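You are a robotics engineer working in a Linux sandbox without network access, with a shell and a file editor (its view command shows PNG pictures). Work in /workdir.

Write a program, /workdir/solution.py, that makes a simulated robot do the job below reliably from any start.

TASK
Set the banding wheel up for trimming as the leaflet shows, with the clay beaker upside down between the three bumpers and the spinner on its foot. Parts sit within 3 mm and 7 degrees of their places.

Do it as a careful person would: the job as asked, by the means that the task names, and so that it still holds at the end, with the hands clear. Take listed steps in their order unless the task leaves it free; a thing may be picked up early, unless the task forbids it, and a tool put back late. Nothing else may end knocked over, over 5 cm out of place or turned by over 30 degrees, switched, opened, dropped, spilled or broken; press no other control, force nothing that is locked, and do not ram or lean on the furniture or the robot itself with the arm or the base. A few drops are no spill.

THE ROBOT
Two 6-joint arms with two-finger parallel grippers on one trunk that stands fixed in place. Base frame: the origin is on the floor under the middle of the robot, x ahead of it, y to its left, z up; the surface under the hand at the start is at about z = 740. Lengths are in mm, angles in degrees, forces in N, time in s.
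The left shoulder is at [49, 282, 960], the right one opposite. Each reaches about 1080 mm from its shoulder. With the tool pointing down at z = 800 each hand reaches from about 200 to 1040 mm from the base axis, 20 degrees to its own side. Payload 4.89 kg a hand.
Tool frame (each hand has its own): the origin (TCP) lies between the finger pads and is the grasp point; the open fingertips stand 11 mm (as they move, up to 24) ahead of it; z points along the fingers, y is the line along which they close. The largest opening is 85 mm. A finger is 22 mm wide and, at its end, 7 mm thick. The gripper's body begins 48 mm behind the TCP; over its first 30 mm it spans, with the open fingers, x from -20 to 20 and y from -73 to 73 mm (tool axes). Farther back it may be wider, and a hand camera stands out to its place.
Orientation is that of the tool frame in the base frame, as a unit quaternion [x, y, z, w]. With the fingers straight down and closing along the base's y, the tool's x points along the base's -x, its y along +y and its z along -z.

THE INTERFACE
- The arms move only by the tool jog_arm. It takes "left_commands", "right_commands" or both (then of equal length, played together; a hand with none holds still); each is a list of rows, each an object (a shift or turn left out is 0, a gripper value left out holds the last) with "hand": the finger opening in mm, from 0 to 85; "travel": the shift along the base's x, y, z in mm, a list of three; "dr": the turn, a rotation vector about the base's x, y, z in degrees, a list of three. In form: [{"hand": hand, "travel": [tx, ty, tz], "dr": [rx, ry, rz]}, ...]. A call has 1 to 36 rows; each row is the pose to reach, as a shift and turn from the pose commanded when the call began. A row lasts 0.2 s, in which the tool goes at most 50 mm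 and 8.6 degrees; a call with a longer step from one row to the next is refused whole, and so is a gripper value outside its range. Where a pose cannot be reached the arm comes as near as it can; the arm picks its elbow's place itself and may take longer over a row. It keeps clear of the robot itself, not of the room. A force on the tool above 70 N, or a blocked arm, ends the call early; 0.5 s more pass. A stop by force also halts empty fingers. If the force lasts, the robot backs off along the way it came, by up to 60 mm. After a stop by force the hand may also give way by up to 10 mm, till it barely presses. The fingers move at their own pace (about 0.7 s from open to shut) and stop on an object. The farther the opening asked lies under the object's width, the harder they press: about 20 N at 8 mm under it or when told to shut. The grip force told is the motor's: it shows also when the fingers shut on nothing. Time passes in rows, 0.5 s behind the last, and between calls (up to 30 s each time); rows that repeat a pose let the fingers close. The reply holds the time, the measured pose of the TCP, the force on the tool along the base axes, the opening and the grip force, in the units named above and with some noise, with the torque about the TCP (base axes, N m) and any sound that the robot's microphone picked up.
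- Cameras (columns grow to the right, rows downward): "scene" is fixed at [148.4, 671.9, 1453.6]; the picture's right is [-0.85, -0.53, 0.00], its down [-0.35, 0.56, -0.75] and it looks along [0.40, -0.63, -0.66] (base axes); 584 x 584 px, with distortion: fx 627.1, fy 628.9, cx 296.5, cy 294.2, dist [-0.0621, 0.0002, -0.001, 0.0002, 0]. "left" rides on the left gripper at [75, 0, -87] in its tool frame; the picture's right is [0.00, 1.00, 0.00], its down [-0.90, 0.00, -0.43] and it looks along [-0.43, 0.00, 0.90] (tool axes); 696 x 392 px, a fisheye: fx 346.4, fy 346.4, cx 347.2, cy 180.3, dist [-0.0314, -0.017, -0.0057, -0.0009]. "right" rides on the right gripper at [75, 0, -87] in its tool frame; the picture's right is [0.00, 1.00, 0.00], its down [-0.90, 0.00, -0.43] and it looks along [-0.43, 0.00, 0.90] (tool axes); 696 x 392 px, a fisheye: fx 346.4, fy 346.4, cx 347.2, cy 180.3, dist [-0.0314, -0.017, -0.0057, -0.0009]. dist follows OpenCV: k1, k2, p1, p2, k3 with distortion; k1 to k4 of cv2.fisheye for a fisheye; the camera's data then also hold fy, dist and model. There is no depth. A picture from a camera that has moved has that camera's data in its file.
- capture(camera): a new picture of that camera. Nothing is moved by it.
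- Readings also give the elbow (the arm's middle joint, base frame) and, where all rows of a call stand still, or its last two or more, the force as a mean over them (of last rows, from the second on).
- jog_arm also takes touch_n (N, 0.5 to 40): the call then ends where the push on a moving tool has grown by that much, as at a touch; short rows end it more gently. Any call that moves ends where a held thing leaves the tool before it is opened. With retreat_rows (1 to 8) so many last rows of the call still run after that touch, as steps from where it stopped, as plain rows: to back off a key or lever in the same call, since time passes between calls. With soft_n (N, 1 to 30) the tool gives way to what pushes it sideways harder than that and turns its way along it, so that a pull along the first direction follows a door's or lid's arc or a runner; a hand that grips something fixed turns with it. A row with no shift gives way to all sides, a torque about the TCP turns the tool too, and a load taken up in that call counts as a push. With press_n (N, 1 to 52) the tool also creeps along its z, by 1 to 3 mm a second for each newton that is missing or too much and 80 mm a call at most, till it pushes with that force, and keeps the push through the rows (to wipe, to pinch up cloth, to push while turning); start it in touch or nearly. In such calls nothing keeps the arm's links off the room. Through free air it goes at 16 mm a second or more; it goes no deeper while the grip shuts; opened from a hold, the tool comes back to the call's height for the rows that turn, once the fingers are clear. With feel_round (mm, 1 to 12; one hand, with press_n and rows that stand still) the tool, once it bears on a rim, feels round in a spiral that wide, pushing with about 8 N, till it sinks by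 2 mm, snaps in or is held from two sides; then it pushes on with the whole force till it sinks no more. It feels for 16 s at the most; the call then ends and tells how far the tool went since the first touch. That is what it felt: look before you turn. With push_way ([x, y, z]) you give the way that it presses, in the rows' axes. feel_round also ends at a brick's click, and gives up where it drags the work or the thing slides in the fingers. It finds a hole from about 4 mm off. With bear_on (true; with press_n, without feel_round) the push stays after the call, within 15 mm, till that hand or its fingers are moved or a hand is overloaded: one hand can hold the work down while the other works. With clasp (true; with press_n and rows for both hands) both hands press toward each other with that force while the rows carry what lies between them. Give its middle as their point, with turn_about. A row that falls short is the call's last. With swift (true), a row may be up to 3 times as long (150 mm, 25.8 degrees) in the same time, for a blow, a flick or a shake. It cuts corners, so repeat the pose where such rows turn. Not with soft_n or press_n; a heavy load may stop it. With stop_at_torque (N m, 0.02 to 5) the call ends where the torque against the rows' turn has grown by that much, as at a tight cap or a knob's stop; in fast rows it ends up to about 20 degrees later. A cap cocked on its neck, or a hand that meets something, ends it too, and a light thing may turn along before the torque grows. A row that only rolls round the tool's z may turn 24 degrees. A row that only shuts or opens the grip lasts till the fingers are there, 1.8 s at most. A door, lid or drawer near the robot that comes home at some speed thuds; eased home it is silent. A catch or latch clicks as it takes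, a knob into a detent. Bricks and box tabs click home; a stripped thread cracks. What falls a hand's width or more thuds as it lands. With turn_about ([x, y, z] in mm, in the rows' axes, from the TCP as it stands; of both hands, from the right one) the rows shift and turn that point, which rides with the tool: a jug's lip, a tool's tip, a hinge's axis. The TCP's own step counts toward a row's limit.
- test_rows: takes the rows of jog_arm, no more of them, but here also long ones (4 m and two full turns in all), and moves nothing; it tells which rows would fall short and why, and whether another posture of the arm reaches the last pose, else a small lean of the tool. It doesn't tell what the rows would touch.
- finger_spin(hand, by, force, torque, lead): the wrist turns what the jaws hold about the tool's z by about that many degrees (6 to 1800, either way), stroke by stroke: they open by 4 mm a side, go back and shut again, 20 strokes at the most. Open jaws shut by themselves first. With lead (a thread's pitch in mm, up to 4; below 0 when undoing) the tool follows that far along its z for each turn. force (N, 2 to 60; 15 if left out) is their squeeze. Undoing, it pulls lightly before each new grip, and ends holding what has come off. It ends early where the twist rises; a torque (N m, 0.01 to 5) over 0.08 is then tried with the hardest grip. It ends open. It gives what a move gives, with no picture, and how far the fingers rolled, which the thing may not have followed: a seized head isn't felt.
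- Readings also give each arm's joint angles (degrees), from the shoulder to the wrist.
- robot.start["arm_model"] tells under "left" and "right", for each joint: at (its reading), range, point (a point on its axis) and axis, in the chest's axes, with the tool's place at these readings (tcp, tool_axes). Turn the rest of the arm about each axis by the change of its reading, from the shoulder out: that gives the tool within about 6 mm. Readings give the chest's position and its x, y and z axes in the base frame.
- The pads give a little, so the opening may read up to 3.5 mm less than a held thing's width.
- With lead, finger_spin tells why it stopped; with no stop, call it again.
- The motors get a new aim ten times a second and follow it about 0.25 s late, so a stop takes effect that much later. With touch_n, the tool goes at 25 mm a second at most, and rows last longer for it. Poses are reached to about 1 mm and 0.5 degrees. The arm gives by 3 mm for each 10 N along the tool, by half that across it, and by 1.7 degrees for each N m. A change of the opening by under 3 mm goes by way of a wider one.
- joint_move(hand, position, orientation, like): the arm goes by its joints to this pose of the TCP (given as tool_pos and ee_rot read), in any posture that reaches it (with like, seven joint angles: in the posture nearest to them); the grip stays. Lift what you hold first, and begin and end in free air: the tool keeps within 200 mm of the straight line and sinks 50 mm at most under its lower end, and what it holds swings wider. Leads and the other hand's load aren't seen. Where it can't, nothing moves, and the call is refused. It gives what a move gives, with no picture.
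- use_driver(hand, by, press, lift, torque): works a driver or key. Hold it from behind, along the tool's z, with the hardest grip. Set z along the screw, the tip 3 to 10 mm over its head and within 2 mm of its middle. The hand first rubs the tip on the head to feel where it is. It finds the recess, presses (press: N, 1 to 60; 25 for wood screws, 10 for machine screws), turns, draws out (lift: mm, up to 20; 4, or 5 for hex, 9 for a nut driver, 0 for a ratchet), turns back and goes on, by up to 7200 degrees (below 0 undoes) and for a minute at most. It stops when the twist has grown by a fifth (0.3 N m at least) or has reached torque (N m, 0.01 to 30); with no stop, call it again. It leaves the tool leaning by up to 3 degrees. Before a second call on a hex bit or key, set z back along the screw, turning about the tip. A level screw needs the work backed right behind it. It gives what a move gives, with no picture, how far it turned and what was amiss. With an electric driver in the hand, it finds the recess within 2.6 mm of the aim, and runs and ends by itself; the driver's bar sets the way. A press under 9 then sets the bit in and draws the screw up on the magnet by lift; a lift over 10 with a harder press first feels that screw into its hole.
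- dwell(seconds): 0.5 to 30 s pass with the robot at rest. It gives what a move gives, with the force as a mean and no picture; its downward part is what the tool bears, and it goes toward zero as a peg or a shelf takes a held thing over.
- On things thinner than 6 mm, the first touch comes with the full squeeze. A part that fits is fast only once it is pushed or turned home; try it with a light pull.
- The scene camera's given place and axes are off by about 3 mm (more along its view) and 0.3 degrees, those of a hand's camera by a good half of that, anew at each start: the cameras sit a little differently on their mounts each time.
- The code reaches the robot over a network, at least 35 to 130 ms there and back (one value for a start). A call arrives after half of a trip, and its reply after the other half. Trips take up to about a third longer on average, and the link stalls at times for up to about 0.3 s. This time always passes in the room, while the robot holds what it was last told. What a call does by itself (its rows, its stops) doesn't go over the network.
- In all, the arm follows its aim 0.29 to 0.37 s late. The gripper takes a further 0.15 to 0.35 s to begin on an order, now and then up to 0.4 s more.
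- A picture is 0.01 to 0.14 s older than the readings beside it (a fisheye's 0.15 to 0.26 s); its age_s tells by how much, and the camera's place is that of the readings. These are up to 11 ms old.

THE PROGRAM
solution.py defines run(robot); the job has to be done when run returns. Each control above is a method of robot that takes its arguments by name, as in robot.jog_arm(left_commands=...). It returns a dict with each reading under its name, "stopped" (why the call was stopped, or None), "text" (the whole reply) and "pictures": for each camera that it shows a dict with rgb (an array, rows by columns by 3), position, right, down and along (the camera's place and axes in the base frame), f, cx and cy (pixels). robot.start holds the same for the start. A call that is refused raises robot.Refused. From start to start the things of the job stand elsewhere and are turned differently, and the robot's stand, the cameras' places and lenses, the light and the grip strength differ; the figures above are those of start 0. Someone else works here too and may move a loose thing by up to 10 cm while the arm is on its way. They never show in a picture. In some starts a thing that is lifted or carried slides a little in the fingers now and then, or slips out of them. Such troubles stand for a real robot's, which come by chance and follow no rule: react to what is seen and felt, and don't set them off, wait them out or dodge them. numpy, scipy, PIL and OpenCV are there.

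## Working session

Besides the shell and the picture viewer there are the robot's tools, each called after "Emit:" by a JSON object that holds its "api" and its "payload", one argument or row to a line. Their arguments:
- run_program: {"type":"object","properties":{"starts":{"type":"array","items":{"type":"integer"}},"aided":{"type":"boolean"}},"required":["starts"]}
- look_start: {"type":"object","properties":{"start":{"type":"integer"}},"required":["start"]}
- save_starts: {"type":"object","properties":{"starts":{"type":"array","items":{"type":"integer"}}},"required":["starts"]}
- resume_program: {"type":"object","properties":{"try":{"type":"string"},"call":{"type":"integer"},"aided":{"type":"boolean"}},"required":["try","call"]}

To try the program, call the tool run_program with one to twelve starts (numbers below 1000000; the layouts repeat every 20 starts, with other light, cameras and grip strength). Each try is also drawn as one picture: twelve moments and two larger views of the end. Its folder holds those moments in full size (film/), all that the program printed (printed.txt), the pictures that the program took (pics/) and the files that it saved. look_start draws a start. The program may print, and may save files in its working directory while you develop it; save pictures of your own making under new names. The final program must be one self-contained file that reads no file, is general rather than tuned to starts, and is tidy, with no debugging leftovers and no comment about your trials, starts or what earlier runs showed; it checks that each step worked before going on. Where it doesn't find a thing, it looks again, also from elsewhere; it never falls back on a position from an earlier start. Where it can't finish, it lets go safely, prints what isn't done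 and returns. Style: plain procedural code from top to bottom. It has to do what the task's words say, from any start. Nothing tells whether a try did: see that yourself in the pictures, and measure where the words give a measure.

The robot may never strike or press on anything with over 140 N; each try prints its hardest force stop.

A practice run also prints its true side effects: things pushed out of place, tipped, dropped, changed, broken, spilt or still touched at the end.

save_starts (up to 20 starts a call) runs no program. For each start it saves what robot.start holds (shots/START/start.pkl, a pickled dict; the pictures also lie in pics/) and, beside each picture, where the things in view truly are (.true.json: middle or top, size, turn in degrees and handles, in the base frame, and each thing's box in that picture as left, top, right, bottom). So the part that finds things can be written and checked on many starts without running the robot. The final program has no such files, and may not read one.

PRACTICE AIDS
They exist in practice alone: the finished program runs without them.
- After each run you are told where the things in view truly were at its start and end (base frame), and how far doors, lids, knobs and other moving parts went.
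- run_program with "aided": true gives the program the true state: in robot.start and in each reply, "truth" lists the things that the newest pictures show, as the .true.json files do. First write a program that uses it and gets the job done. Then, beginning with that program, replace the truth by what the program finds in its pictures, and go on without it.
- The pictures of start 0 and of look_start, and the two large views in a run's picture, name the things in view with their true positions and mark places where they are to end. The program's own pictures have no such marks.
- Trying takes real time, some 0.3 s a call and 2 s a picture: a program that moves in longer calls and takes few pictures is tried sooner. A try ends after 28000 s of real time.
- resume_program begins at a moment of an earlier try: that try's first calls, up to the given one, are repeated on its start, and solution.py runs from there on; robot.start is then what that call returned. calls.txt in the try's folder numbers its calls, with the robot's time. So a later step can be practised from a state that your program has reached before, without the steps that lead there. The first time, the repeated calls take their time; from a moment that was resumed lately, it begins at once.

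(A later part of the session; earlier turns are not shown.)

```bash
cd /workdir && cat src/a_models.py src/b_vision.py
```

```text
"""Set the banding wheel up for trimming, in the order of the leaflet.

Lengths are in mm and angles in degrees.  The pose of a part or of a tool is a
4 x 4 matrix; a part's origin is the middle of its foot and its z is its axis.
"""
import cv2
import numpy as np
from scipy import ndimage
from scipy.spatial.transform import Rotation

# ---------------------------------------------------------------- the parts

# Outlines (radius, height) of the turned parts, from the foot outward and up.
PROFILE = {
    "stand": [(0, 0), (65, 0), (65, 10), (63.7, 11), (17, 14), (17, 48.2), (15, 50),
              (6, 50), (6, 80), (3.7, 83.2), (0, 83.2)],
    "pan": [(17.8, 0), (88, 0), (92.8, 2), (100, 56.6), (97, 56.6), (89, 6), (86, 3),
            (21.5, 3), (21.5, 23), (20.5, 24), (17.8, 24), (17.8, 0)],
    "bearing": [(7, 0), (15.2, 0), (15.9, 0.7), (15.9, 11.3), (15.2, 12), (7, 12), (7, 0)],
    "head": [(0, 0), (20, 0), (20, 22), (75, 22), (75, 32), (0, 32)],
    "pin": [(0, 0), (3, 0), (4, 1.5), (4, 9), (6, 9), (6, 22.3), (4.2, 25), (0, 25)],
    "bat": [(20.7, 0), (78, 0), (78, 10), (20.7, 10), (20.7, 0)],
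    "post": [(0, 0), (3, 0), (4, 1.5), (4, 9), (7, 9), (7, 23), (4, 23), (4, 41), (2.8, 43), (0, 43)],
    "bumper": [(5, 0), (13, 0), (14, 1.4), (14, 14.6), (13, 16), (6, 16), (5, 15.4), (5, 0)],
    "beaker": [(0, 0), (28, 0), (28, 51), (26.5, 58.4), (22.5, 66), (18, 66), (18, 62), (0, 62)],
    "spinner": [(0, 0), (15.5, 0), (15.5, 12.6), (14.1, 14), (0, 14)],
    "board": [(0, 0), (25, 0), (25, 15), (0, 15)],
}
# Corners of the outline that show as a sharp line also where they are no silhouette.
CREASES = {"stand": [4, 5, 9], "bearing": [5], "head": [4], "bat": [2, 3], "beaker": [5]}
PIN_CIRCLE = 63.0
POST_CIRCLE = 43.0
# Holes in the top face: (circle they lie on, angle of the first of three, radius).
HOLES = {"head": [(PIN_CIRCLE, 0, 4.2)], "bat": [(PIN_CIRCLE, 0, 6.8), (POST_CIRCLE, 60, 4.45)]}
# Arcs of the head's three windows: (radius, half of the angle that they span).
WINDOWS = {"head": [(27, 27), (50, 36)]}
THIRDS = (0, 120, 240)
# Where a part goes: (its base, distance from the base's axis, first angle, height of its foot, depth of the fit).
SEATS = {"pan": ("stand", 0, 0, 20, 63), "bearing": ("pan", 0, 0, 30, 33), "head": ("pan", 0, 0, 42, 21),
         "pin": ("head", PIN_CIRCLE, 0, 23, 9), "bat": ("head", 0, 0, 32, 16),
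         "post": ("bat", POST_CIRCLE, 60, 1, 9), "bumper": ("bat", POST_CIRCLE, 60, 24, 20),
         "beaker": ("bat", 0, 0, 10, 34), "spinner": ("beaker", 0, 0, 62, 4)}
STAGES = ["stand", *SEATS]
BULKY = ("pan", "head", "bat")
SLENDER = ("pin", "post")
SQUAT = ("bearing", "bumper", "spinner")
# Rings (radius, height) on which a part shows its own colour.
BODY = {"stand": [(35, 13), (55, 11)], "pan": [(40, 3), (70, 3)], "bearing": [(11.5, 12)], "head": [(56, 32)],
        "pin": [(1.5, 4), (2.5, 13), (2.5, 20)], "bat": [(30, 10), (53, 10)], "post": [(3.5, 16), (1, 28), (1, 38)],
        "bumper": [(10, 15)], "beaker": [(12, 62), (20, 50)], "spinner": [(9, 13)]}
# Colours against the table's, as ranges of log(red / green), log(blue / green) and log(brightness).
COLOUR = {"stand": [(-0.6, -0.14), (0.12, 0.6), (-1.8, 0.0)],
          "pan": [(-0.5, -0.12), (-0.2, 0.06), (-1.8, -0.2)],
          "bearing": [(-0.1, 0.06), (-0.05, 0.2), (-1.4, 0.6)],
          "head": [(-0.14, 0.02), (0.02, 0.22), (-1.0, 0.6)],
          "pin": [(0.08, 0.45), (-1.2, -0.33), (-2.5, 0.2)],
          "bat": [(0.12, 0.4), (-0.3, -0.04), (-1.4, -0.2)],
          "post": [(-0.12, 0.08), (-0.08, 0.25), (-3.0, -0.75)],
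          "bumper": [(0.4, 1.4), (-0.3, 0.1), (-1.8, 0.0)],
          "beaker": [(-0.04, 0.04), (-0.04, 0.12), (-0.9, 0.5)],
          "spinner": [(0.03, 0.4), (-1.4, -0.3), (-1.6, 0.3)],
          "wood": [(0.09, 0.35), (-0.4, -0.1), (-1.3, 0.1)],
          "table": [(-0.03, 0.05), (-0.08, 0.05), (-0.8, 0.6)]}
# Edges of an open finger as its camera sees them, in the tool frame: (from, to, points to use).
FINGER_EDGES = [((9.7, 43, 9.5), (9.7, 49.3, 9.5), 8), ((8.2, 42.03, 9.5), (-7.7, 42.03, 9.5), 14),
                ((-9.7, 42.03, 7.5), (-9.7, 42.03, -25.5), 20), ((9.7, 50.3, 8.5), (9.7, 50.3, 2.5), 6),
                ((9.7, 45.2, 6.5), (9.7, 45.2, -23.5), 14)]

HEIGHT = {name: max(z for _, z in outline) for name, outline in PROFILE.items()}
RADIUS = {name: max(r for r, _ in outline) for name, outline in PROFILE.items()}

TABLE = 740.0
UP = np.array([0.0, 0.0, 1.0])
CELL = 0.25
SECTION = {}


# ---------------------------------------------------------------- geometry

def heading(angle):
    return np.array([np.cos(np.radians(angle)), np.sin(np.radians(angle)), 0.0])


def pose_at(position, turn=(0, 0, 0)):
    """Pose from a position and a rotation vector."""
    pose = np.eye(4)
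    pose[:3, :3] = Rotation.from_rotvec(np.array(turn, float), degrees=True).as_matrix()
    pose[:3, 3] = position
    return pose


def upright(xy, z, yaw=0.0):
    return pose_at((xy[0], xy[1], z), (0, 0, yaw))


def shifted(pose, shift):
    return pose_at(shift) @ pose


def apply(pose, points):
    """Points carried by a pose, or by each of a stack of poses."""
    shift = pose[:3, 3] if pose.ndim == 2 else pose[:, None, :3, 3]
    return np.asarray(points, float) @ np.swapaxes(pose[..., :3, :3], -1, -2) + shift


def inverse(pose):
    return np.linalg.inv(pose)


def yaw_of(pose):
    return np.degrees(np.arctan2(pose[1, 0], pose[0, 0]))


def tilt_of(pose):
    return np.degrees(np.arccos(np.clip(pose[2, 2], -1, 1)))


def tilt_axis(pose):
    """The level axis about which a pose is tilted."""
    return heading(np.degrees(np.arctan2(pose[0, 2], -pose[1, 2])))


def wrap(angle, period=360):
    return (angle + period / 2) % period - period / 2


def flat_distance(a, b):
    return float(np.hypot(a[0] - b[0], a[1] - b[1]))


def middle(name, pose):
    return apply(pose, (0, 0, HEIGHT[name] / 2))


def waist(name, pose):
    """The middle of a part's thickest stretch."""
    return apply(pose, (0, 0, 16)) if name in SLENDER else middle(name, pose)


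def seats_on_base(name):
    """The places of a part's foot, in the frame of its base."""
    _, distance, angle, height, _ = SEATS[name]
    return [distance * heading(angle + third) + height * UP for third in (THIRDS if distance else (0,))]


def depth_in(name, points):
    """How deep points (in the part's frame) lie in the part; below 0 outside."""
    margin = 20
    if name not in SECTION:
        shape = (int((HEIGHT[name] + 2 * margin) / CELL), int((RADIUS[name] + margin) / CELL))
        solid = np.zeros(shape, np.uint8)
        cv2.fillPoly(solid, [np.round((np.array(PROFILE[name]) + (0, margin)) / CELL).astype(np.int32)], 1)
        SECTION[name] = CELL * (ndimage.distance_transform_edt(solid) - ndimage.distance_transform_edt(1 - solid))
    table = SECTION[name]
    row = np.clip(np.round((points[..., 2] + margin) / CELL), 0, table.shape[0] - 1).astype(int)
    col = np.clip(np.round(np.hypot(points[..., 0], points[..., 1]) / CELL), 0, table.shape[1] - 1).astype(int)
    return table[row, col]


def fingertip(gap):
    """How far the fingertips stand ahead of the TCP at this opening."""
    return np.sqrt(57.5 ** 2 - (gap / 2 - 5.5) ** 2) - 33


def gripper_blocks(gap):
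    """Convex blocks in the tool frame, each as two end faces (z, half width in x, y from, y to)."""
    tip, y = fingertip(gap), gap / 2
    blocks = []
    for faces in ([(tip, 11, y, y + 7.5), (tip - 38, 11, y, y + 14)],
                  [(tip - 35, 14, y + 3, y + 29), (tip - 56, 20, y, y + 31)],
                  [(tip - 46, 20, y + 3, y + 31), (-78, 20, 6, 64)]):
        blocks.append(faces)
        blocks.append([(z, x, -b, -a) for z, x, a, b in faces])
    blocks.append([(-48, 20, -14, 14), (-78, 30, -38, 38)])
    return blocks
# ---------------------------------------------------------------- pictures

def pixels(view, points):
    """Where points given in the camera's frame show in the fisheye picture."""
    off_axis = np.hypot(points[..., 0], points[..., 1]) + 1e-9
    angle = np.arctan2(off_axis, points[..., 2])
    radius = angle * np.polyval(view["lens"], np.minimum(angle, 1.3) ** 2)
    return view["centre"] + view["focal"] * points[..., :2] * (radius / off_axis)[..., None]


def project(view, points):
    return pixels(view, apply(inverse(view["camera"]), points))


def sample(image, uv):
    """Values of an image at pixel positions of any shape."""
    flat = uv.reshape(-1, 2).astype(np.float32)
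    count = len(flat)
    flat = np.pad(flat, ((0, -count % 1024 + 1024), (0, 0))).reshape(-1, 1024, 2)
    values = cv2.remap(image, flat, None, cv2.INTER_LINEAR)
    return values.reshape((-1,) + image.shape[2:])[:count].reshape(uv.shape[:-1] + image.shape[2:])


def make_view(picture, tool, gap, mount, white=None):
    """A picture with its camera's pose and a mask of what the gripper leaves clear.

    Its light is linear and relative to white, the table's colour; without that, it is measured.
    """
    view = {"camera": tool @ mount, "tool": tool,
            "centre": np.array([picture["cx"], picture["cy"]]),
            "focal": np.array([picture["f"], picture["fy"]]),
            "lens": list(picture["dist"])[::-1] + [1.0]}
    rgb = picture["rgb"].astype(np.float32)
    rows, cols = np.indices(rgb.shape[:2])
    clear = (np.hypot(cols - picture["cx"], rows - picture["cy"]) < 0.985 * picture["f"]).astype(np.uint8)
    clear[:3], clear[-3:] = 0, 0
    for faces in gripper_blocks(gap):
        corners = np.array([(side * x, y, z) for z, x, a, b in faces for side in (-1, 1) for y in (a, b)])
        uv = project(view, apply(tool, (corners[:, None] + corners).reshape(-1, 3) / 2))
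        cv2.fillConvexPoly(clear, cv2.convexHull(np.round(uv).astype(np.int32)), 0)
    view["clear"] = cv2.erode(clear, np.ones((5, 5), np.uint8)).astype(np.float32)
    if white is None:
        uv = project(view, table_grid(TABLE)[40:320:3, 130:-130:3])
        colours = sample(rgb, uv)[sample(view["clear"], uv) > 0.99]
        colours = colours[colours.max(1) < max(245, np.percentile(colours.max(1), 20) + 1)]
        balance = np.median(colours / (colours[:, 1:2] + 1), 0)
        white = (balance * np.median(colours[:, 1])).astype(np.float32)
    glare = np.clip((rgb.max(2, keepdims=True) - 242) / 10, 0, 1) * (rgb.min(2, keepdims=True) > 190)
    view["white"], view["glare"] = white, glare[..., 0]
    view["true colour"] = view["clear"] * np.clip((250 - rgb.max(2)) / 10, 0, 1)
    view["light"] = cv2.GaussianBlur(((rgb + 4) / (white + 4)) ** 2, (0, 0), 0.7)
    return view


def likeness(light, name):
    """How well (0 to 1) these colours suit the thing."""
    red, green, blue = np.moveaxis(np.log(light + 1e-4) / 2, -1, 0)
    misfit = 0
    tints = (red - green, blue - green, (red + green + blue) / 3)
    for tint, (low, high), slack in zip(tints, COLOUR[name], (0.04, 0.06, 0.2)):
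        misfit = misfit + ((tint - np.clip(tint, low, high)) / slack) ** 2
    return np.exp(-misfit)


# ---------------------------------------------------------------- edges of a part

def arc(radius, z, angles, centre=(0, 0)):
    """Points of a level circle with their tangents."""
    cos, sin = np.cos(angles), np.sin(angles)
    return np.stack([centre[0] + radius * cos, centre[1] + radius * sin, np.full_like(cos, z),
                     -sin, cos, np.zeros_like(cos)], -1)


def circle(count):
    return np.linspace(0, 2 * np.pi, count, endpoint=False)


def edge_lines(name, eye, spacing):
    """Points and tangents of the edges that face an eye, all in the part's frame."""
    outline = np.array(PROFILE[name], float)
    steps = np.diff(outline, axis=0)
    normals = steps[:, ::-1] * (1, -1)
    eye_radius, eye_angle = np.hypot(eye[0], eye[1]) + 1e-9, np.arctan2(eye[1], eye[0])
    lines = []
    for i, (r, z) in enumerate(outline[:-1]):
        before, after, crease = normals[i - 1], normals[i], i in CREASES.get(name, [])
        if r > 0 and (crease or before[0] * after[1] > before[1] * after[0]):
            angles = circle(int(np.clip(6.3 * r / spacing, 16, 120)))
            sight = np.stack([eye_radius * np.cos(angles) - r, np.full_like(angles, eye[2] - z)], -1)
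            facing = (sight @ before > 0).astype(int) + (sight @ after > 0)
            lines.append(arc(r, z, eye_angle + angles[(facing == 1) | ((facing == 2) & crease)]))
        cosine = (r - after[1] * (eye[2] - z) / after[0]) / eye_radius if after[0] > 0 else 1
        if abs(cosine) < 1:
            length = np.hypot(*steps[i]) * np.sqrt(1 - cosine ** 2) * eye_radius / np.linalg.norm(eye)
            count = max(1, int(length / spacing))
            along = outline[i] + steps[i] * ((np.arange(count) + 0.5) / count)[:, None]
            for side in (-1, 1):
                out = heading(np.degrees(eye_angle + side * np.arccos(cosine)))
                tangent = (steps[i, 0] * out + steps[i, 1] * UP) / np.hypot(*steps[i])
                lines.append(np.hstack([along[:, :1] * out + along[:, 1:] * UP, np.tile(tangent, (count, 1))]))
    for third in THIRDS:
        for distance, angle, radius in HOLES.get(name, []):
            lines.append(arc(radius, HEIGHT[name], circle(20), distance * heading(angle + third)))
        for radius, half in WINDOWS.get(name, []):
            lines.append(arc(radius, HEIGHT[name], np.radians(third + 60 + np.linspace(-half, half, 14))))
    return np.vstack(lines)


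def unhidden(points, eye, pose, others):
    """Which points (in the frame of the part at pose, as is the eye) none of the other parts hides."""
    sight = (eye - points) / np.linalg.norm(eye - points, axis=1, keepdims=True)
    rays = points[:, None] + sight[:, None] * np.arange(1.0, 110.0, 1.5)[:, None]
    keep = np.ones(len(points), bool)
    for other, other_pose in others:
        keep &= depth_in(other, apply(inverse(other_pose) @ pose, rays)).max(1) < 0.4
    return keep


def finger_lines():
    """Points and tangents of the edges of the wide open fingers, in the tool frame."""
    lines = []
    for start, end, count in FINGER_EDGES:
        for side in ((1, 1, 1), (1, -1, 1)):
            points = np.linspace(start, end, count) * side
            tangent = (points[-1] - points[0]) / np.linalg.norm(points[-1] - points[0])
            lines.append(np.hstack([points, np.tile(tangent, (count, 1))]))
    return np.vstack(lines)


def visible_edges(view, name, pose, others=()):
    """The edges of a part that a picture shows, with those of the small parts seated round on it."""
    if name == "fingers":
        return finger_lines()
    eye = apply(inverse(pose), view["camera"][:3, 3])
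    spacing = 2 * np.linalg.norm(eye) / view["focal"][0]
    lines, solids = [edge_lines(name, eye, spacing)], [(name, pose)]
    for other, other_pose in others:
        if other in SLENDER + ("bumper",) and SEATS[other][0] == name:
            foot = apply(inverse(pose), other_pose[:3, 3])
            if np.hypot(np.hypot(*foot[:2]) - SEATS[other][1], foot[2] - SEATS[other][3]) < 6:
                seat = min(seats_on_base(other), key=lambda seat: flat_distance(seat, foot))
                lines.append(edge_lines(other, eye - seat, spacing) + (*seat, 0, 0, 0))
                other_pose = pose @ pose_at(seat)
        solids.append((other, other_pose))
    lines = np.vstack(lines)
    return lines[unhidden(lines[:, :3], eye, pose, solids)]


def in_picture(view, pose, lines):
    """Pixels and normals of edge points, for one pose or a stack of them."""
    uv = project(view, apply(pose, lines[:, :3]))
    along = project(view, apply(pose, lines[:, :3] + 0.1 * lines[:, 3:])) - uv
    return uv, along[..., ::-1] * (1, -1) / (np.linalg.norm(along, axis=-1, keepdims=True) + 1e-9)


def contrast(view, uv, normals):
    """The step in light across these pixels: as it is, and measured against the brightness there."""
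    a, b = sample(view["light"], uv + 0.8 * normals), sample(view["light"], uv - 0.8 * normals)
    step = np.linalg.norm(a - b, axis=-1)
    return step, step / (2 * ((a + b).mean(-1) / 2 + 0.02) ** 0.75)


def nearest_edges(view, uv, normals, reach):
    """Offsets along the normals to the best edge within reach pixels, and how far to trust each."""
    offsets = np.arange(-reach - 1, reach + 1.01, 0.5)
    line = uv[:, None] + normals[:, None] * offsets[:, None]
    step, strength = contrast(view, line, normals[:, None])
    peak = (step[:, 1:-1] >= step[:, :-2]) & (step[:, 1:-1] > step[:, 2:])
    merit = peak * (strength / (strength + 0.15) * np.exp(-0.5 * (offsets / reach) ** 2))[:, 1:-1]
    rows, best = np.arange(len(uv)), merit.argmax(1) + 1
    low, top, high = step[rows, best - 1], step[rows, best], step[rows, best + 1]
    offset = offsets[best] + 0.25 * np.clip((high - low) / (2 * top - low - high + 1e-9), -1, 1)
    trust = np.clip((strength[rows, best] - 0.025) / 0.06, 0, 1) * peak.any(1)
    return offset, trust * (sample(view["clear"], line[rows, best]) > 0.99)


def fit_edges(views, name, poses, spread, others=(), reaches=(4, 3, 2, 1.5, 1.5)):
    """Find the numbers x for which the part's edges lie on those of the pictures.

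    poses(x, view) gives the poses of the part and of the camera; spread is how far each
    number may be expected to lie from 0.  Returns x and the share of edges that are met.
    """
    spread = np.array(spread, float)
    x = np.zeros(len(spread))
    for reach in reaches:
        slopes, misses, trusts = [], [], []
        for view in views:
            pose, camera = poses(x, view)
            lines = visible_edges(dict(view, camera=camera), name, pose, others)
            uv, normals = in_picture(dict(view, camera=camera), pose, lines)
            keep = sample(view["clear"], uv) > 0.99
            if keep.sum() < 6:
                continue
            points, uv, normals = lines[keep, :3], uv[keep], normals[keep]
            offset, trust = nearest_edges(view, uv, normals, reach)
            columns = []
            for nudge in 0.01 * np.eye(len(x)):
                pose, camera = poses(x + nudge, view)
                columns.append(((pixels(view, apply(inverse(camera) @ pose, points)) - uv) * normals).sum(1) / 0.01)
            slopes.append(np.stack(columns, 1))
            misses.append(offset)
            trusts.append(trust)
        if not slopes:
            return x, 0.0
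        slope, miss, trust = np.vstack(slopes), np.concatenate(misses), np.concatenate(trusts)
        change = np.zeros(len(x))
        for scale in (reach / 2, reach / 3, reach / 3):
            weight = trust / (1 + ((miss - slope @ change) / scale) ** 2)
            change = np.linalg.solve(slope.T @ (slope * weight[:, None]) + np.diag(spread ** -2),
                                     slope.T @ (weight * miss) - x / spread ** 2)
        x = x + change
    return x, float((trust * (np.abs(miss - slope @ change) < 0.9)).sum() / (len(miss) + 4))


def fit_pose(views, name, pose, spread, others=(), axes=np.eye(3), reaches=(4, 3, 2, 1.5, 1.5)):
    """Refine a pose; spread tells how free it is to shift along and to turn about each axis.

    Returns the pose and how well (0 to 1) edges and colour bear it out.
    """
    free = np.array(spread) > 0
    pivot = middle(name, pose)

    def poses(x, view):
        twist = np.zeros(6)
        twist[free] = x
        return pose_at(pivot + axes @ twist[:3], axes @ twist[3:]) @ shifted(pose, -pivot), view["camera"]

    x, share = fit_edges(views, name, poses, np.array(spread)[free], others, reaches)
    fitted = poses(x, views[0])[0]
    return fitted, share * float(colour_match(views, name, fitted[None], others)[0])


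def fit_mount(views, mount):
    """The camera's true pose on the gripper, from where the open fingers show; and the share of edges met."""
    views = [dict(view, clear=np.ones_like(view["clear"])) for view in views]
    spread = np.array([1.4, 1.4, 3, 0.18, 0.18, 0.18]) / np.sqrt(len(views))
    x, share = fit_edges(views, "fingers", lambda x, view: (np.eye(4), mount @ pose_at(x[:3], x[3:])),
                         spread, reaches=(12, 8, 5, 3, 2, 1.5))
    return mount @ pose_at(x[:3], x[3:]), share


def colour_match(views, name, poses, others=()):
    """For each of a stack of near poses, how well (0 to 1) the part's body has its colour; some may glint."""
    body = np.vstack([arc(r, z, circle(12))[:, :3] for r, z in BODY[name]])
    pose = poses[len(poses) // 2]
    total, count = np.ones(len(poses)), 1.0
    for view in views:
        points = body[unhidden(body, apply(inverse(pose), view["camera"][:3, 3]), pose, others)]
        uv = project(view, apply(poses, points))
        clear = sample(view["true colour"], uv)
        total = total + (clear * likeness(sample(view["light"], uv), name)).sum(1)
        count = count + clear.sum(1)
    return np.minimum(1, 1.3 * total / count)


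def best_of(views, name, poses, others=()):
    """Of a stack of near poses, the one whose edges and colour stand out most, and by how much."""
    total, count = 0, 8.0
    for view in views:
        lines = visible_edges(view, name, poses[len(poses) // 2], others)
        uv, normals = in_picture(view, poses, lines[::1 + len(lines) // 200])
        clear = sample(view["clear"], uv)
        strength = contrast(view, uv, normals)[1]
        total = total + (clear * strength / (strength + 0.15)).sum(1)
        count = count + clear.sum(1)
    scores = total / count * colour_match(views, name, poses, others)
    return poses[scores.argmax()], float(scores.max())


def slid(pose, reach, step, axes=np.eye(3)[:2]):
    """A stack of the pose shifted over a square grid."""
    offsets = step * np.arange(-round(reach / step), round(reach / step) + 1)
    poses = np.tile(pose, (len(offsets) ** 2, 1, 1))
    poses[:, :3, 3] += np.stack(np.meshgrid(offsets, offsets), -1).reshape(-1, 2) @ axes
    return poses


def spun(pose, angles):
    """A stack of the pose turned about its own axis."""
    return np.array([pose @ pose_at((0, 0, 0), (0, 0, angle)) for angle in angles])
```

```bash
cd /workdir && cat src/d_motion.py src/e_looking.py
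```

```text
# ---------------------------------------------------------------- moving and looking

# Where each arm's first two axes cross, and how far its two long links may span.
SHOULDER = {"left": np.array([60.0, 420.0, 960.0]), "right": np.array([60.0, -420.0, 960.0])}
FULL_STRETCH = 810
SIDE = {"left": 1, "right": -1}
DOWN = pose_at((0, 0, 0), (0, 180, 0))
WIDE_OPEN = 85
LOOKOUT = TABLE + 310
BETWEEN_HANDS = (520, 0)


def tool_at(position, yaw=0.0, pitch=0.0):
    """A tool pose; with a pitch the fingers lean toward the yaw's heading, away from the camera."""
    return pose_at(position, (0, 0, yaw)) @ pose_at((0, 0, 0), (0, -pitch, 0)) @ DOWN


def tool_of(job, hand):
    pose = pose_at(job["state"][hand + "_tool_pos"])
    pose[:3, :3] = Rotation.from_quat(job["state"][hand + "_ee_rot"]).as_matrix()
    return pose


def gap_of(job, hand):
    return job["state"][hand + "_finger_gap"]


def bearing_of(hand, point):
    """The direction of the arm when its wrist, which stands 133 mm off the arm's plane, is over a point."""
    aside = SIDE[hand] * np.arcsin(133 / max(134, flat_distance(point, SHOULDER[hand])))
    return np.degrees(np.arctan2(point[1] - SHOULDER[hand][1], point[0] - SHOULDER[hand][0]) + aside)


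def wrist_joints(hand, tool):
    """The middles of the wrist's three joints, from the hand back to the forearm."""
    wrist = apply(tool, (0, 0, -242))
    across = heading(bearing_of(hand, wrist) + 90)
    inward = np.cross(across, tool[:3, 2])
    joint = wrist + 100 * inward / np.linalg.norm(inward)
    return wrist, joint, joint + 127 * SIDE[hand] * across


def stretch(hand, tool):
    return np.linalg.norm(wrist_joints(hand, tool)[2] - SHOULDER[hand])


def roll_of(hand, tool):
    """How far the wrist is rolled from its middle in this pose."""
    wrist = apply(tool, (0, 0, -242))
    return wrap(np.degrees(np.arctan2(-tool[0, 1], tool[1, 1])) - bearing_of(hand, wrist))


def between(hand, start, goal, step):
    """Poses from one to another in steps that a row allows, rolling the wrist the way that it can go."""
    yaws = [roll_of(hand, pose) + bearing_of(hand, apply(pose, (0, 0, -242))) for pose in (start, goal)]
    first, last = [Rotation.from_euler("z", -yaw, degrees=True) * Rotation.from_matrix(pose[:3, :3])
                   for yaw, pose in zip(yaws, (start, goal))]
    lean, shift = (last * first.inv()).as_rotvec(degrees=True), goal[:3, 3] - start[:3, 3]
    count = int(max(np.linalg.norm(shift) / step, np.hypot(np.linalg.norm(lean), yaws[1] - yaws[0]) / 7.5)) + 1
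    return [pose_at(start[:3, 3] + t * shift, (0, 0, yaws[0] + t * (yaws[1] - yaws[0]))) @
            pose_at((0, 0, 0), t * lean) @ pose_at((0, 0, 0), first.as_rotvec(degrees=True))
            for t in np.arange(1, count + 1) / count]


def rows_to(start, poses):
    return [{"travel": (pose[:3, 3] - start[:3, 3]).tolist(),
             "dr": Rotation.from_matrix(pose[:3, :3] @ start[:3, :3].T).as_rotvec(degrees=True).tolist()}
            for pose in poses]


def move(job, hand, goals, opening=None, step=42, rest=2, touch=None):
    """Take the tool through these poses.  With touch (N) it stops at a push; returns whether it did."""
    path = [tool_of(job, hand)]
    for goal in goals:
        path += between(hand, path[-1], goal, step)
    path = path[1:]
    while path:
        count = len(path) if len(path) <= 22 else 18
        poses, path = path[:count], path[count:]
        rows = rows_to(tool_of(job, hand), poses + poses[-1:] * (2 if path else rest))
        if opening is not None:
            rows = [dict(row, hand=opening) for row in rows]
        options = {"touch_n": touch} if touch else {}
        job["state"] = job["robot"].jog_arm(**{hand + "_commands": rows}, **options)
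        check_hold(job, hand)
        if job["state"]["stopped"] and touch:
            return True
        miss = tool_of(job, hand) - poses[-1]
        if job["state"]["stopped"] or np.linalg.norm(miss[:3, 3]) > 20 or np.abs(miss[:3, :3]).max() > 0.1:
            raise RuntimeError(f"the {hand} hand did not get where it was sent: {job['state']['stopped']}")
    return False


def check_hold(job, hand):
    hold = job["hold"]
    if hold and hold["hand"] == hand and gap_of(job, hand) < hold["gap"] - 3:
        part = hold["part"]
        part["pose"], part["score"], job["hold"] = tool_of(job, hand) @ hold["pose"], 0.0, None
        raise RuntimeError(f"the {part['name']} slipped out of the fingers")


def set_fingers(job, hand, opening):
    job["state"] = job["robot"].jog_arm(**{hand + "_commands": [{"hand": opening}] * 3})


def in_reach(job, hand, goal):
    start = tool_of(job, hand)
    above = between(hand, start, shifted(goal, 50 * UP), 400)[::-6][::-1]
    reply = job["robot"].test_rows(**{hand + "_commands": rows_to(start, above + [goal])})
    return "fall short" not in reply["text"]


def snapshot(job, hand):
    return job["robot"].capture(camera=hand)["pictures"][hand], tool_of(job, hand), gap_of(job, hand)


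def look(job, hand):
    return make_view(*snapshot(job, hand), job["mount"][hand], job["white"][hand])


# ---------------------------------------------------------------- keeping clear of things

def gripper_points(opening):
    """Points on the gripper, its wrist and its camera, in the tool frame."""
    points = []
    for first, last in gripper_blocks(opening) + [[(-62, 32, -28, 28), (-120, 32, -28, 28)]]:
        for z, x, a, b in np.linspace(first, last, 5):
            points += [(px, py, z) for px in np.linspace(-x, x, 4) for py in np.linspace(a, b, 2 + int(abs(b - a) / 12))]
    points = np.array(points)
    points[-5 * 4 * 6:, 0] += 70
    return np.vstack([points] + [arc(45, z, circle(16))[:, :3] for z in (-85, -130, -180)])


def wrist_points(hand, tool):
    """Points on the underside of the arm's wrist."""
    return np.vstack([arc(50, centre[2] - 55, circle(12), centre)[:, :3] for centre in wrist_joints(hand, tool)])


def room_from_tall(job, points):
    """Tall things are known by their foot; the leaflet leans back from it."""
    return on_map(job["maps"]["from tall"], points) + 0.25 * (points[:, 2] - TABLE) + 100 * (points[:, 2] > TABLE + 300)


def clearance(job, hand, tool, opening, parts):
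    """How much room (20 at most) the hand has as it comes down to this pose among these parts."""
    points = np.vstack([apply(tool, gripper_points(opening)), wrist_points(hand, tool)])
    room = min(20, room_from_tall(job, points).min(), 10 * (points[:, 2].min() - TABLE))
    low = points[points[:, 2] < BOARD_TOP + 0.5]
    if len(low):
        room = min(room, on_map(job["maps"]["from board"], low).min())
    points = np.vstack([points + lift * UP for lift in (0, 20, 40, 60)])
    for part in parts:
        close = points[np.linalg.norm(points - middle(part["name"], part["pose"]), axis=1) < RADIUS[part["name"]] + 50]
        if len(close):
            room = min(room, -depth_in(part["name"], apply(inverse(part["pose"]), close)).max())
    return room


def awkwardness(job, hand, tool, opening, parts):
    """The cost of a tool pose: little room, a far rolled or leaning wrist, a long reach."""
    roll, lean, reach = abs(roll_of(hand, tool)), 180 - tilt_of(tool), stretch(hand, shifted(tool, 70 * UP))
    if roll > 160 or lean > 62 or not 200 < reach < FULL_STRETCH + 5:
        return np.inf
    room = clearance(job, hand, tool, opening, parts)
    if room < 0:
        return np.inf
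    strain = 0.1 * max(0, reach - 750) + 4 * max(0, reach - FULL_STRETCH + 5)
    return max(0, 15 - room) + 4 * max(0, 3 - room) + 0.03 * roll + 0.4 * lean + strain


def raised(job, hand, tool, opening, parts, room=12):
    """A tool pose, lifted as far as it takes to have room all round."""
    for lift in range(0, 120, 10):
        if clearance(job, hand, shifted(tool, lift * UP), opening, parts) > room:
            break
    return shifted(tool, lift * UP)


def travel(job, hand, goal, opening=None):
    """Go to a pose over the top of everything on the way, with the other hand out of the way."""
    if job["hand"] != hand:
        park(job)
        job["hand"] = hand
    start, hold = tool_of(job, hand), job["hold"]
    body = gripper_points(WIDE_OPEN if opening == WIDE_OPEN else gap_of(job, hand))
    if hold:
        name = hold["part"]["name"]
        body = np.vstack([body] + [apply(hold["pose"], arc(r, z, circle(16))[:, :3]) for r, z in PROFILE[name]])
    routes = []
    for back in (0, 60, 120):
        corners = [shifted(pose, (-back * (pose[0, 3] > 600), 0, 0)) for pose in (start, goal)]
        poses = [start] + between(hand, start, corners[0], 15) + between(hand, *corners, 15) + between(hand, corners[1], goal, 15)
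        swept = np.vstack([np.vstack([apply(pose, body), wrist_points(hand, pose)]) - pose[2, 3] * UP for pose in poses])
        height = TABLE + HEIGHT["stand"] + 10 - swept[:, 2].min()
        for part in job["parts"]:
            centre = middle(part["name"], part["pose"])
            over = np.hypot(*(swept - centre).T[:2]) < RADIUS[part["name"]] + 35
            if over.any() and not (hold and part is hold["part"]):
                height = max(height, 2 * centre[2] - lowest(part["name"], part["pose"]) + 14 - swept[over, 2].min())
        height = max(height, min(start[2, 3], goal[2, 3]))
        excess = max(stretch(hand, shifted(pose, max(0, height - pose[2, 3]) * UP)) for pose in corners) - FULL_STRETCH
        merit = min(10, room_from_tall(job, swept + height * UP).min()) - 0.02 * back - max(0, excess)
        routes.append((merit, height, corners, back))
    _, height, corners, back = max(routes, key=lambda route: route[0])
    poses = [start, *corners, goal] if back else [start, goal]
    goals = [shifted(pose, max(0, height - pose[2, 3]) * UP) for pose in poses]
    if opening is not None and start[2, 3] < height - 20:
        move(job, hand, goals[:1], rest=0)
        goals = goals[1:]
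    move(job, hand, goals, opening, step=32 if hold else 45)
    if np.linalg.norm((tool_of(job, hand) - goal)[:3, 3]) > 2 and move(job, hand, [goal], step=10, touch=10):
        raise RuntimeError(f"the {hand} hand met something on its way down")


def park(job):
    """Bring the hand that worked last up and out to its own side."""
    hand = job["hand"]
    if hand and job["maps"]:
        travel(job, hand, tool_at((430, 520 * SIDE[hand], LOOKOUT)), None if job["hold"] else WIDE_OPEN)
        job["hand"] = None
# ---------------------------------------------------------------- keeping track of the parts

# Parts that are out of sight once another is on.
COVERS = {"bearing": "head", "head": "bat", "pin": "bat", "post": "bumper"}
# Two grids from which the whole table shows: (distances to the hand's own side, distances ahead).
SWEEPS = [((135, 400), (380, 590, 790)), ((50, 280), (330, 520, 740))]


def but(job, part):
    """The other parts, as far as their places are known."""
    return [other for other in job["parts"] if other is not part and other["score"] > 0]


def stage(part):
    return STAGES.index(part["name"])


def wheel(job):
    """The parts that are in their seats, from the stand up."""
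    return sorted((part for part in job["parts"] if part["done"]), key=stage)


def loose(job):
    """The parts that are not in their seats, in the order of the leaflet."""
    return sorted((part for part in job["parts"] if not part["done"]), key=stage)


def mounted(job, name):
    return [part for part in wheel(job) if part["name"] == name]


def free_seats(job, name):
    """The poses that a part of this kind may take on the wheel."""
    seats = []
    for base in mounted(job, SEATS[name][0]):
        for foot in apply(base["pose"], seats_on_base(name)):
            if all(flat_distance(foot, other["pose"][:3, 3]) > 20 for other in mounted(job, name)):
                yaws = THIRDS if name == "bat" else range(0, 360, 15)
                seats += [upright(foot, foot[2], yaw_of(base["pose"]) + yaw) for yaw in yaws]
    return seats


def in_seat(job, part):
    """Whether a part's pose is that of a seat on the wheel."""
    name = part["name"]
    feet = apply(mounted(job, SEATS[name][0])[0]["pose"], seats_on_base(name))
    return min(flat_distance(foot, part["pose"][:3, 3]) for foot in feet) < 2.8


def is_covered(job, part):
    return any(flat_distance(cover["pose"][:3, 3], part["pose"][:3, 3]) < RADIUS[cover["name"]]
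               for cover in mounted(job, COVERS.get(part["name"])))


def screens(job, part):
    """The parts near this one that may hide some of it."""
    centre = middle(part["name"], part["pose"])
    return [(other["name"], other["pose"]) for other in but(job, part)
            if flat_distance(centre, other["pose"][:3, 3]) < RADIUS[part["name"]] + RADIUS[other["name"]] + 50]


def sweep(job, number):
    """Pictures of the whole table, from a grid of places; the first sweep also calibrates the cameras."""
    (columns, rows), views = SWEEPS[number], []
    for hand in sorted(SIDE, key=lambda hand: hand != job["hand"]):
        shots = []
        for y, xs in zip(columns, (rows, rows[::-1])):
            for x in xs:
                goal = tool_at((x, y * SIDE[hand] - 45, LOOKOUT), 25 * np.sin(job["setbacks"]))
                if job["maps"]:
                    travel(job, hand, goal, WIDE_OPEN)
                else:
                    move(job, hand, [goal], WIDE_OPEN, step=48)
                shots.append(snapshot(job, hand))
        move(job, hand, [tool_at((430, 520 * SIDE[hand], LOOKOUT))], step=48, rest=0)
        job["hand"] = None
        if hand not in job["white"]:
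            calibrate(job, hand, shots)
        views += [make_view(*shot, job["mount"][hand]) for shot in shots]
    return views


def calibrate(job, hand, shots):
    picture = job["robot"].start["pictures"][hand]
    camera = np.eye(4)
    camera[:3] = np.array([picture[key] for key in ("right", "down", "along", "position")]).T
    given = inverse(tool_of({"state": job["robot"].start}, hand)) @ camera
    views = [make_view(*shot, given) for shot in shots]
    fitted, share = fit_mount(views, given)
    job["mount"][hand] = fitted if share > 0.5 else given
    job["white"][hand] = np.median([view["white"] for view in views], 0)


def survey(job):
    """Find the parts and map the table, with a second sweep from other places if some are missing."""
    move(job, "left", [tool_at((430, 520, LOOKOUT))], WIDE_OPEN, step=48, rest=0)
    job["hand"] = "right"
    views = sweep(job, 0)
    job["parts"], job["maps"] = stock = take_stock(views)
    if len(job["parts"]) < sum(COUNT.values()):
        fresh = sweep(job, 1)
        job["parts"], job["maps"] = max(take_stock(fresh), take_stock(views + fresh), stock, key=lambda stock: len(stock[0]))
    for name, wanted in COUNT.items():
        missing = wanted - sum(part["name"] == name for part in job["parts"])
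        job["parts"] += [{"name": name, "pose": upright((600, 0), TABLE), "score": 0.0} for _ in range(missing)]
    for part in job["parts"]:
        part["done"] = part["name"] == "stand"
    for part in but(job, None):
        if part["score"] < SURE or tilt_of(part["pose"]) > 1:
            inspect(job, part)


def hand_for(job, point):
    return min(SIDE, key=lambda hand: flat_distance(point, SHOULDER[hand]) - 60 * (hand == job["hand"]))


def look_at(job, hand, point, height, yaws):
    """Pictures of a place from this high above it, one for each roll of the wrist."""
    views = []
    for yaw in yaws:
        way = heading(bearing_of(hand, point) + yaw)
        position = point + (75 - 0.33 * height) * way + (height - 87) * UP
        excess = max(0, 1.25 * (stretch(hand, tool_at(position)) + 10 - FULL_STRETCH),
                     min(120, 50 - on_map(job["maps"]["from tall"], position)))
        position = position - excess * heading(bearing_of(hand, point))
        goal = raised(job, hand, tool_at(position, bearing_of(hand, point) + yaw), WIDE_OPEN, job["parts"])
        travel(job, hand, goal, WIDE_OPEN)
        views.append(look(job, hand))
    return views


def note(job, part, pose, score):
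    """Take down a part's pose; the whole wheel moves with its pan, and all that turns with the head or the bat."""
    name = part["name"]
    if part["done"] and (name in HOLES or name == "pan" and flat_distance(pose[:3, 3], part["pose"][:3, 3]) > 3):
        turn = wrap(yaw_of(pose) - yaw_of(part["pose"]), 120) if name in HOLES else 0
        change = pose_at(pose[:3, 3], (0, 0, turn)) @ pose_at(-part["pose"][:3, 3])
        for other in wheel(job)[3 if name in HOLES else 0:]:
            other["pose"] = change @ other["pose"]
    part["pose"], part["score"] = pose, score


def spot(job, part, views, area):
    """Look for a part in an area of these pictures, on the table or on the wheel; returns whether it is there."""
    name, area = part["name"], area & (job["maps"]["from tall"] > 12)
    if part["done"]:
        found = find_parts(views, name, 1, [part["pose"][2, 3]], area)
    else:
        low = [other for other in but(job, part) if name not in BULKY or RADIUS[other["name"]] > 20]
        found = find_parts(views, name, 1, usual_levels(name), area & free_of(low, 5 if name in SLENDER else 10))
        area = area & free_of([other for other in but(job, part) if other["name"] == name], 11)
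        floors = [other for other in but(job, part) if other["name"] in FLOORS]
        for floor in [other for other in floors if other["done"]][-1:] + [other for other in floors if not other["done"]]:
            if not any(score > 0.75 for _, score in found):
                others = [(other["name"], other["pose"]) for other in (wheel(job) if floor["done"] else [floor])]
                level = floor["pose"][2, 3] + FLOORS[floor["name"]]
                found += find_parts(views, name, 1, [level], area & ~free_of([floor]), others)
    found = [entry for entry in found if entry[1] > FOUND]
    if found:
        note(job, part, *max(found, key=lambda entry: entry[1]))
    return bool(found)


def inspect(job, part):
    """Make sure how a part rests, from close by and from two sides; returns whether it is there."""
    centre = middle(part["name"], part["pose"])
    views = look_at(job, hand_for(job, centre), centre, 190 + RADIUS[part["name"]], (-45, 45))
    part["score"] = 0.0
    return spot(job, part, views, disc(centre, 35))


def search(job, part):
    """Find a part anew: round its last place, round the wheel, then on the whole table; returns whether it did."""
    area = free_of([])
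    for where in (middle(part["name"], part["pose"]), wheel(job)[0]["pose"][:3, 3], 0, 1):
        if isinstance(where, int):
            views, reach = sweep(job, where), True
        else:
            centre = np.array([*np.clip(where[:2], (300, -550), (900, 550)), TABLE])
            views, reach = look_at(job, hand_for(job, centre), centre, 340, (-60, 0, 60)), disc(centre, 210)
        for _ in range(2):
            if not spot(job, part, views, area & reach):
                break
            area &= ~disc(middle(part["name"], part["pose"]), 10)
            if inspect(job, part):
                return True
    return False


def confirm(job, part, views, reach):
    """Bring a part's pose up to date from pictures; returns whether it is still about where it was."""
    name, others = part["name"], screens(job, part)
    pose, score = settle(views, name, part["pose"], reach, others)
    there = score > (LIKELY if reach < 4 and name != "post" else FOUND)
    if there and name in SLENDER and score < 0.7:
        # One that stands beside its hole looks much like one that stands in it.
        there = settle(views, name, shifted(pose, PEG * UP), 6, others)[1] < score + 0.2
    if there:
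        note(job, part, pose, score)
    return there


def review(job, hand):
    """Look the wheel over from two sides: what has left its seat is to be fitted anew, what was lost may sit in one."""
    built = wheel(job)
    base = built[:2][-1]
    views = look_at(job, hand, base["pose"][:3, 3] + 70 * UP, 220, (-45, 45))
    if not confirm(job, base, views, 6):
        base["score"] = 0.0
        return
    shown = [part for part in built[2:] if not is_covered(job, part)]
    for part in shown:
        if not confirm(job, part, views, 3):
            part["score"] = 0.0
    for part in [part for part in shown if part["score"] == 0 or not in_seat(job, part)]:
        part["done"] = False
    for part in loose(job):
        if part["score"] == 0 and part["name"] == loose(job)[0]["name"]:
            for seat in {tuple(seat[:3, 3]): seat for seat in free_seats(job, part["name"])}.values():
                seated = dict(part, pose=seat)
                if confirm(job, seated, views, 4) and in_seat(job, seated):
                    part.update(seated, done=True)
                    break
    job["reviewed"] = True
```

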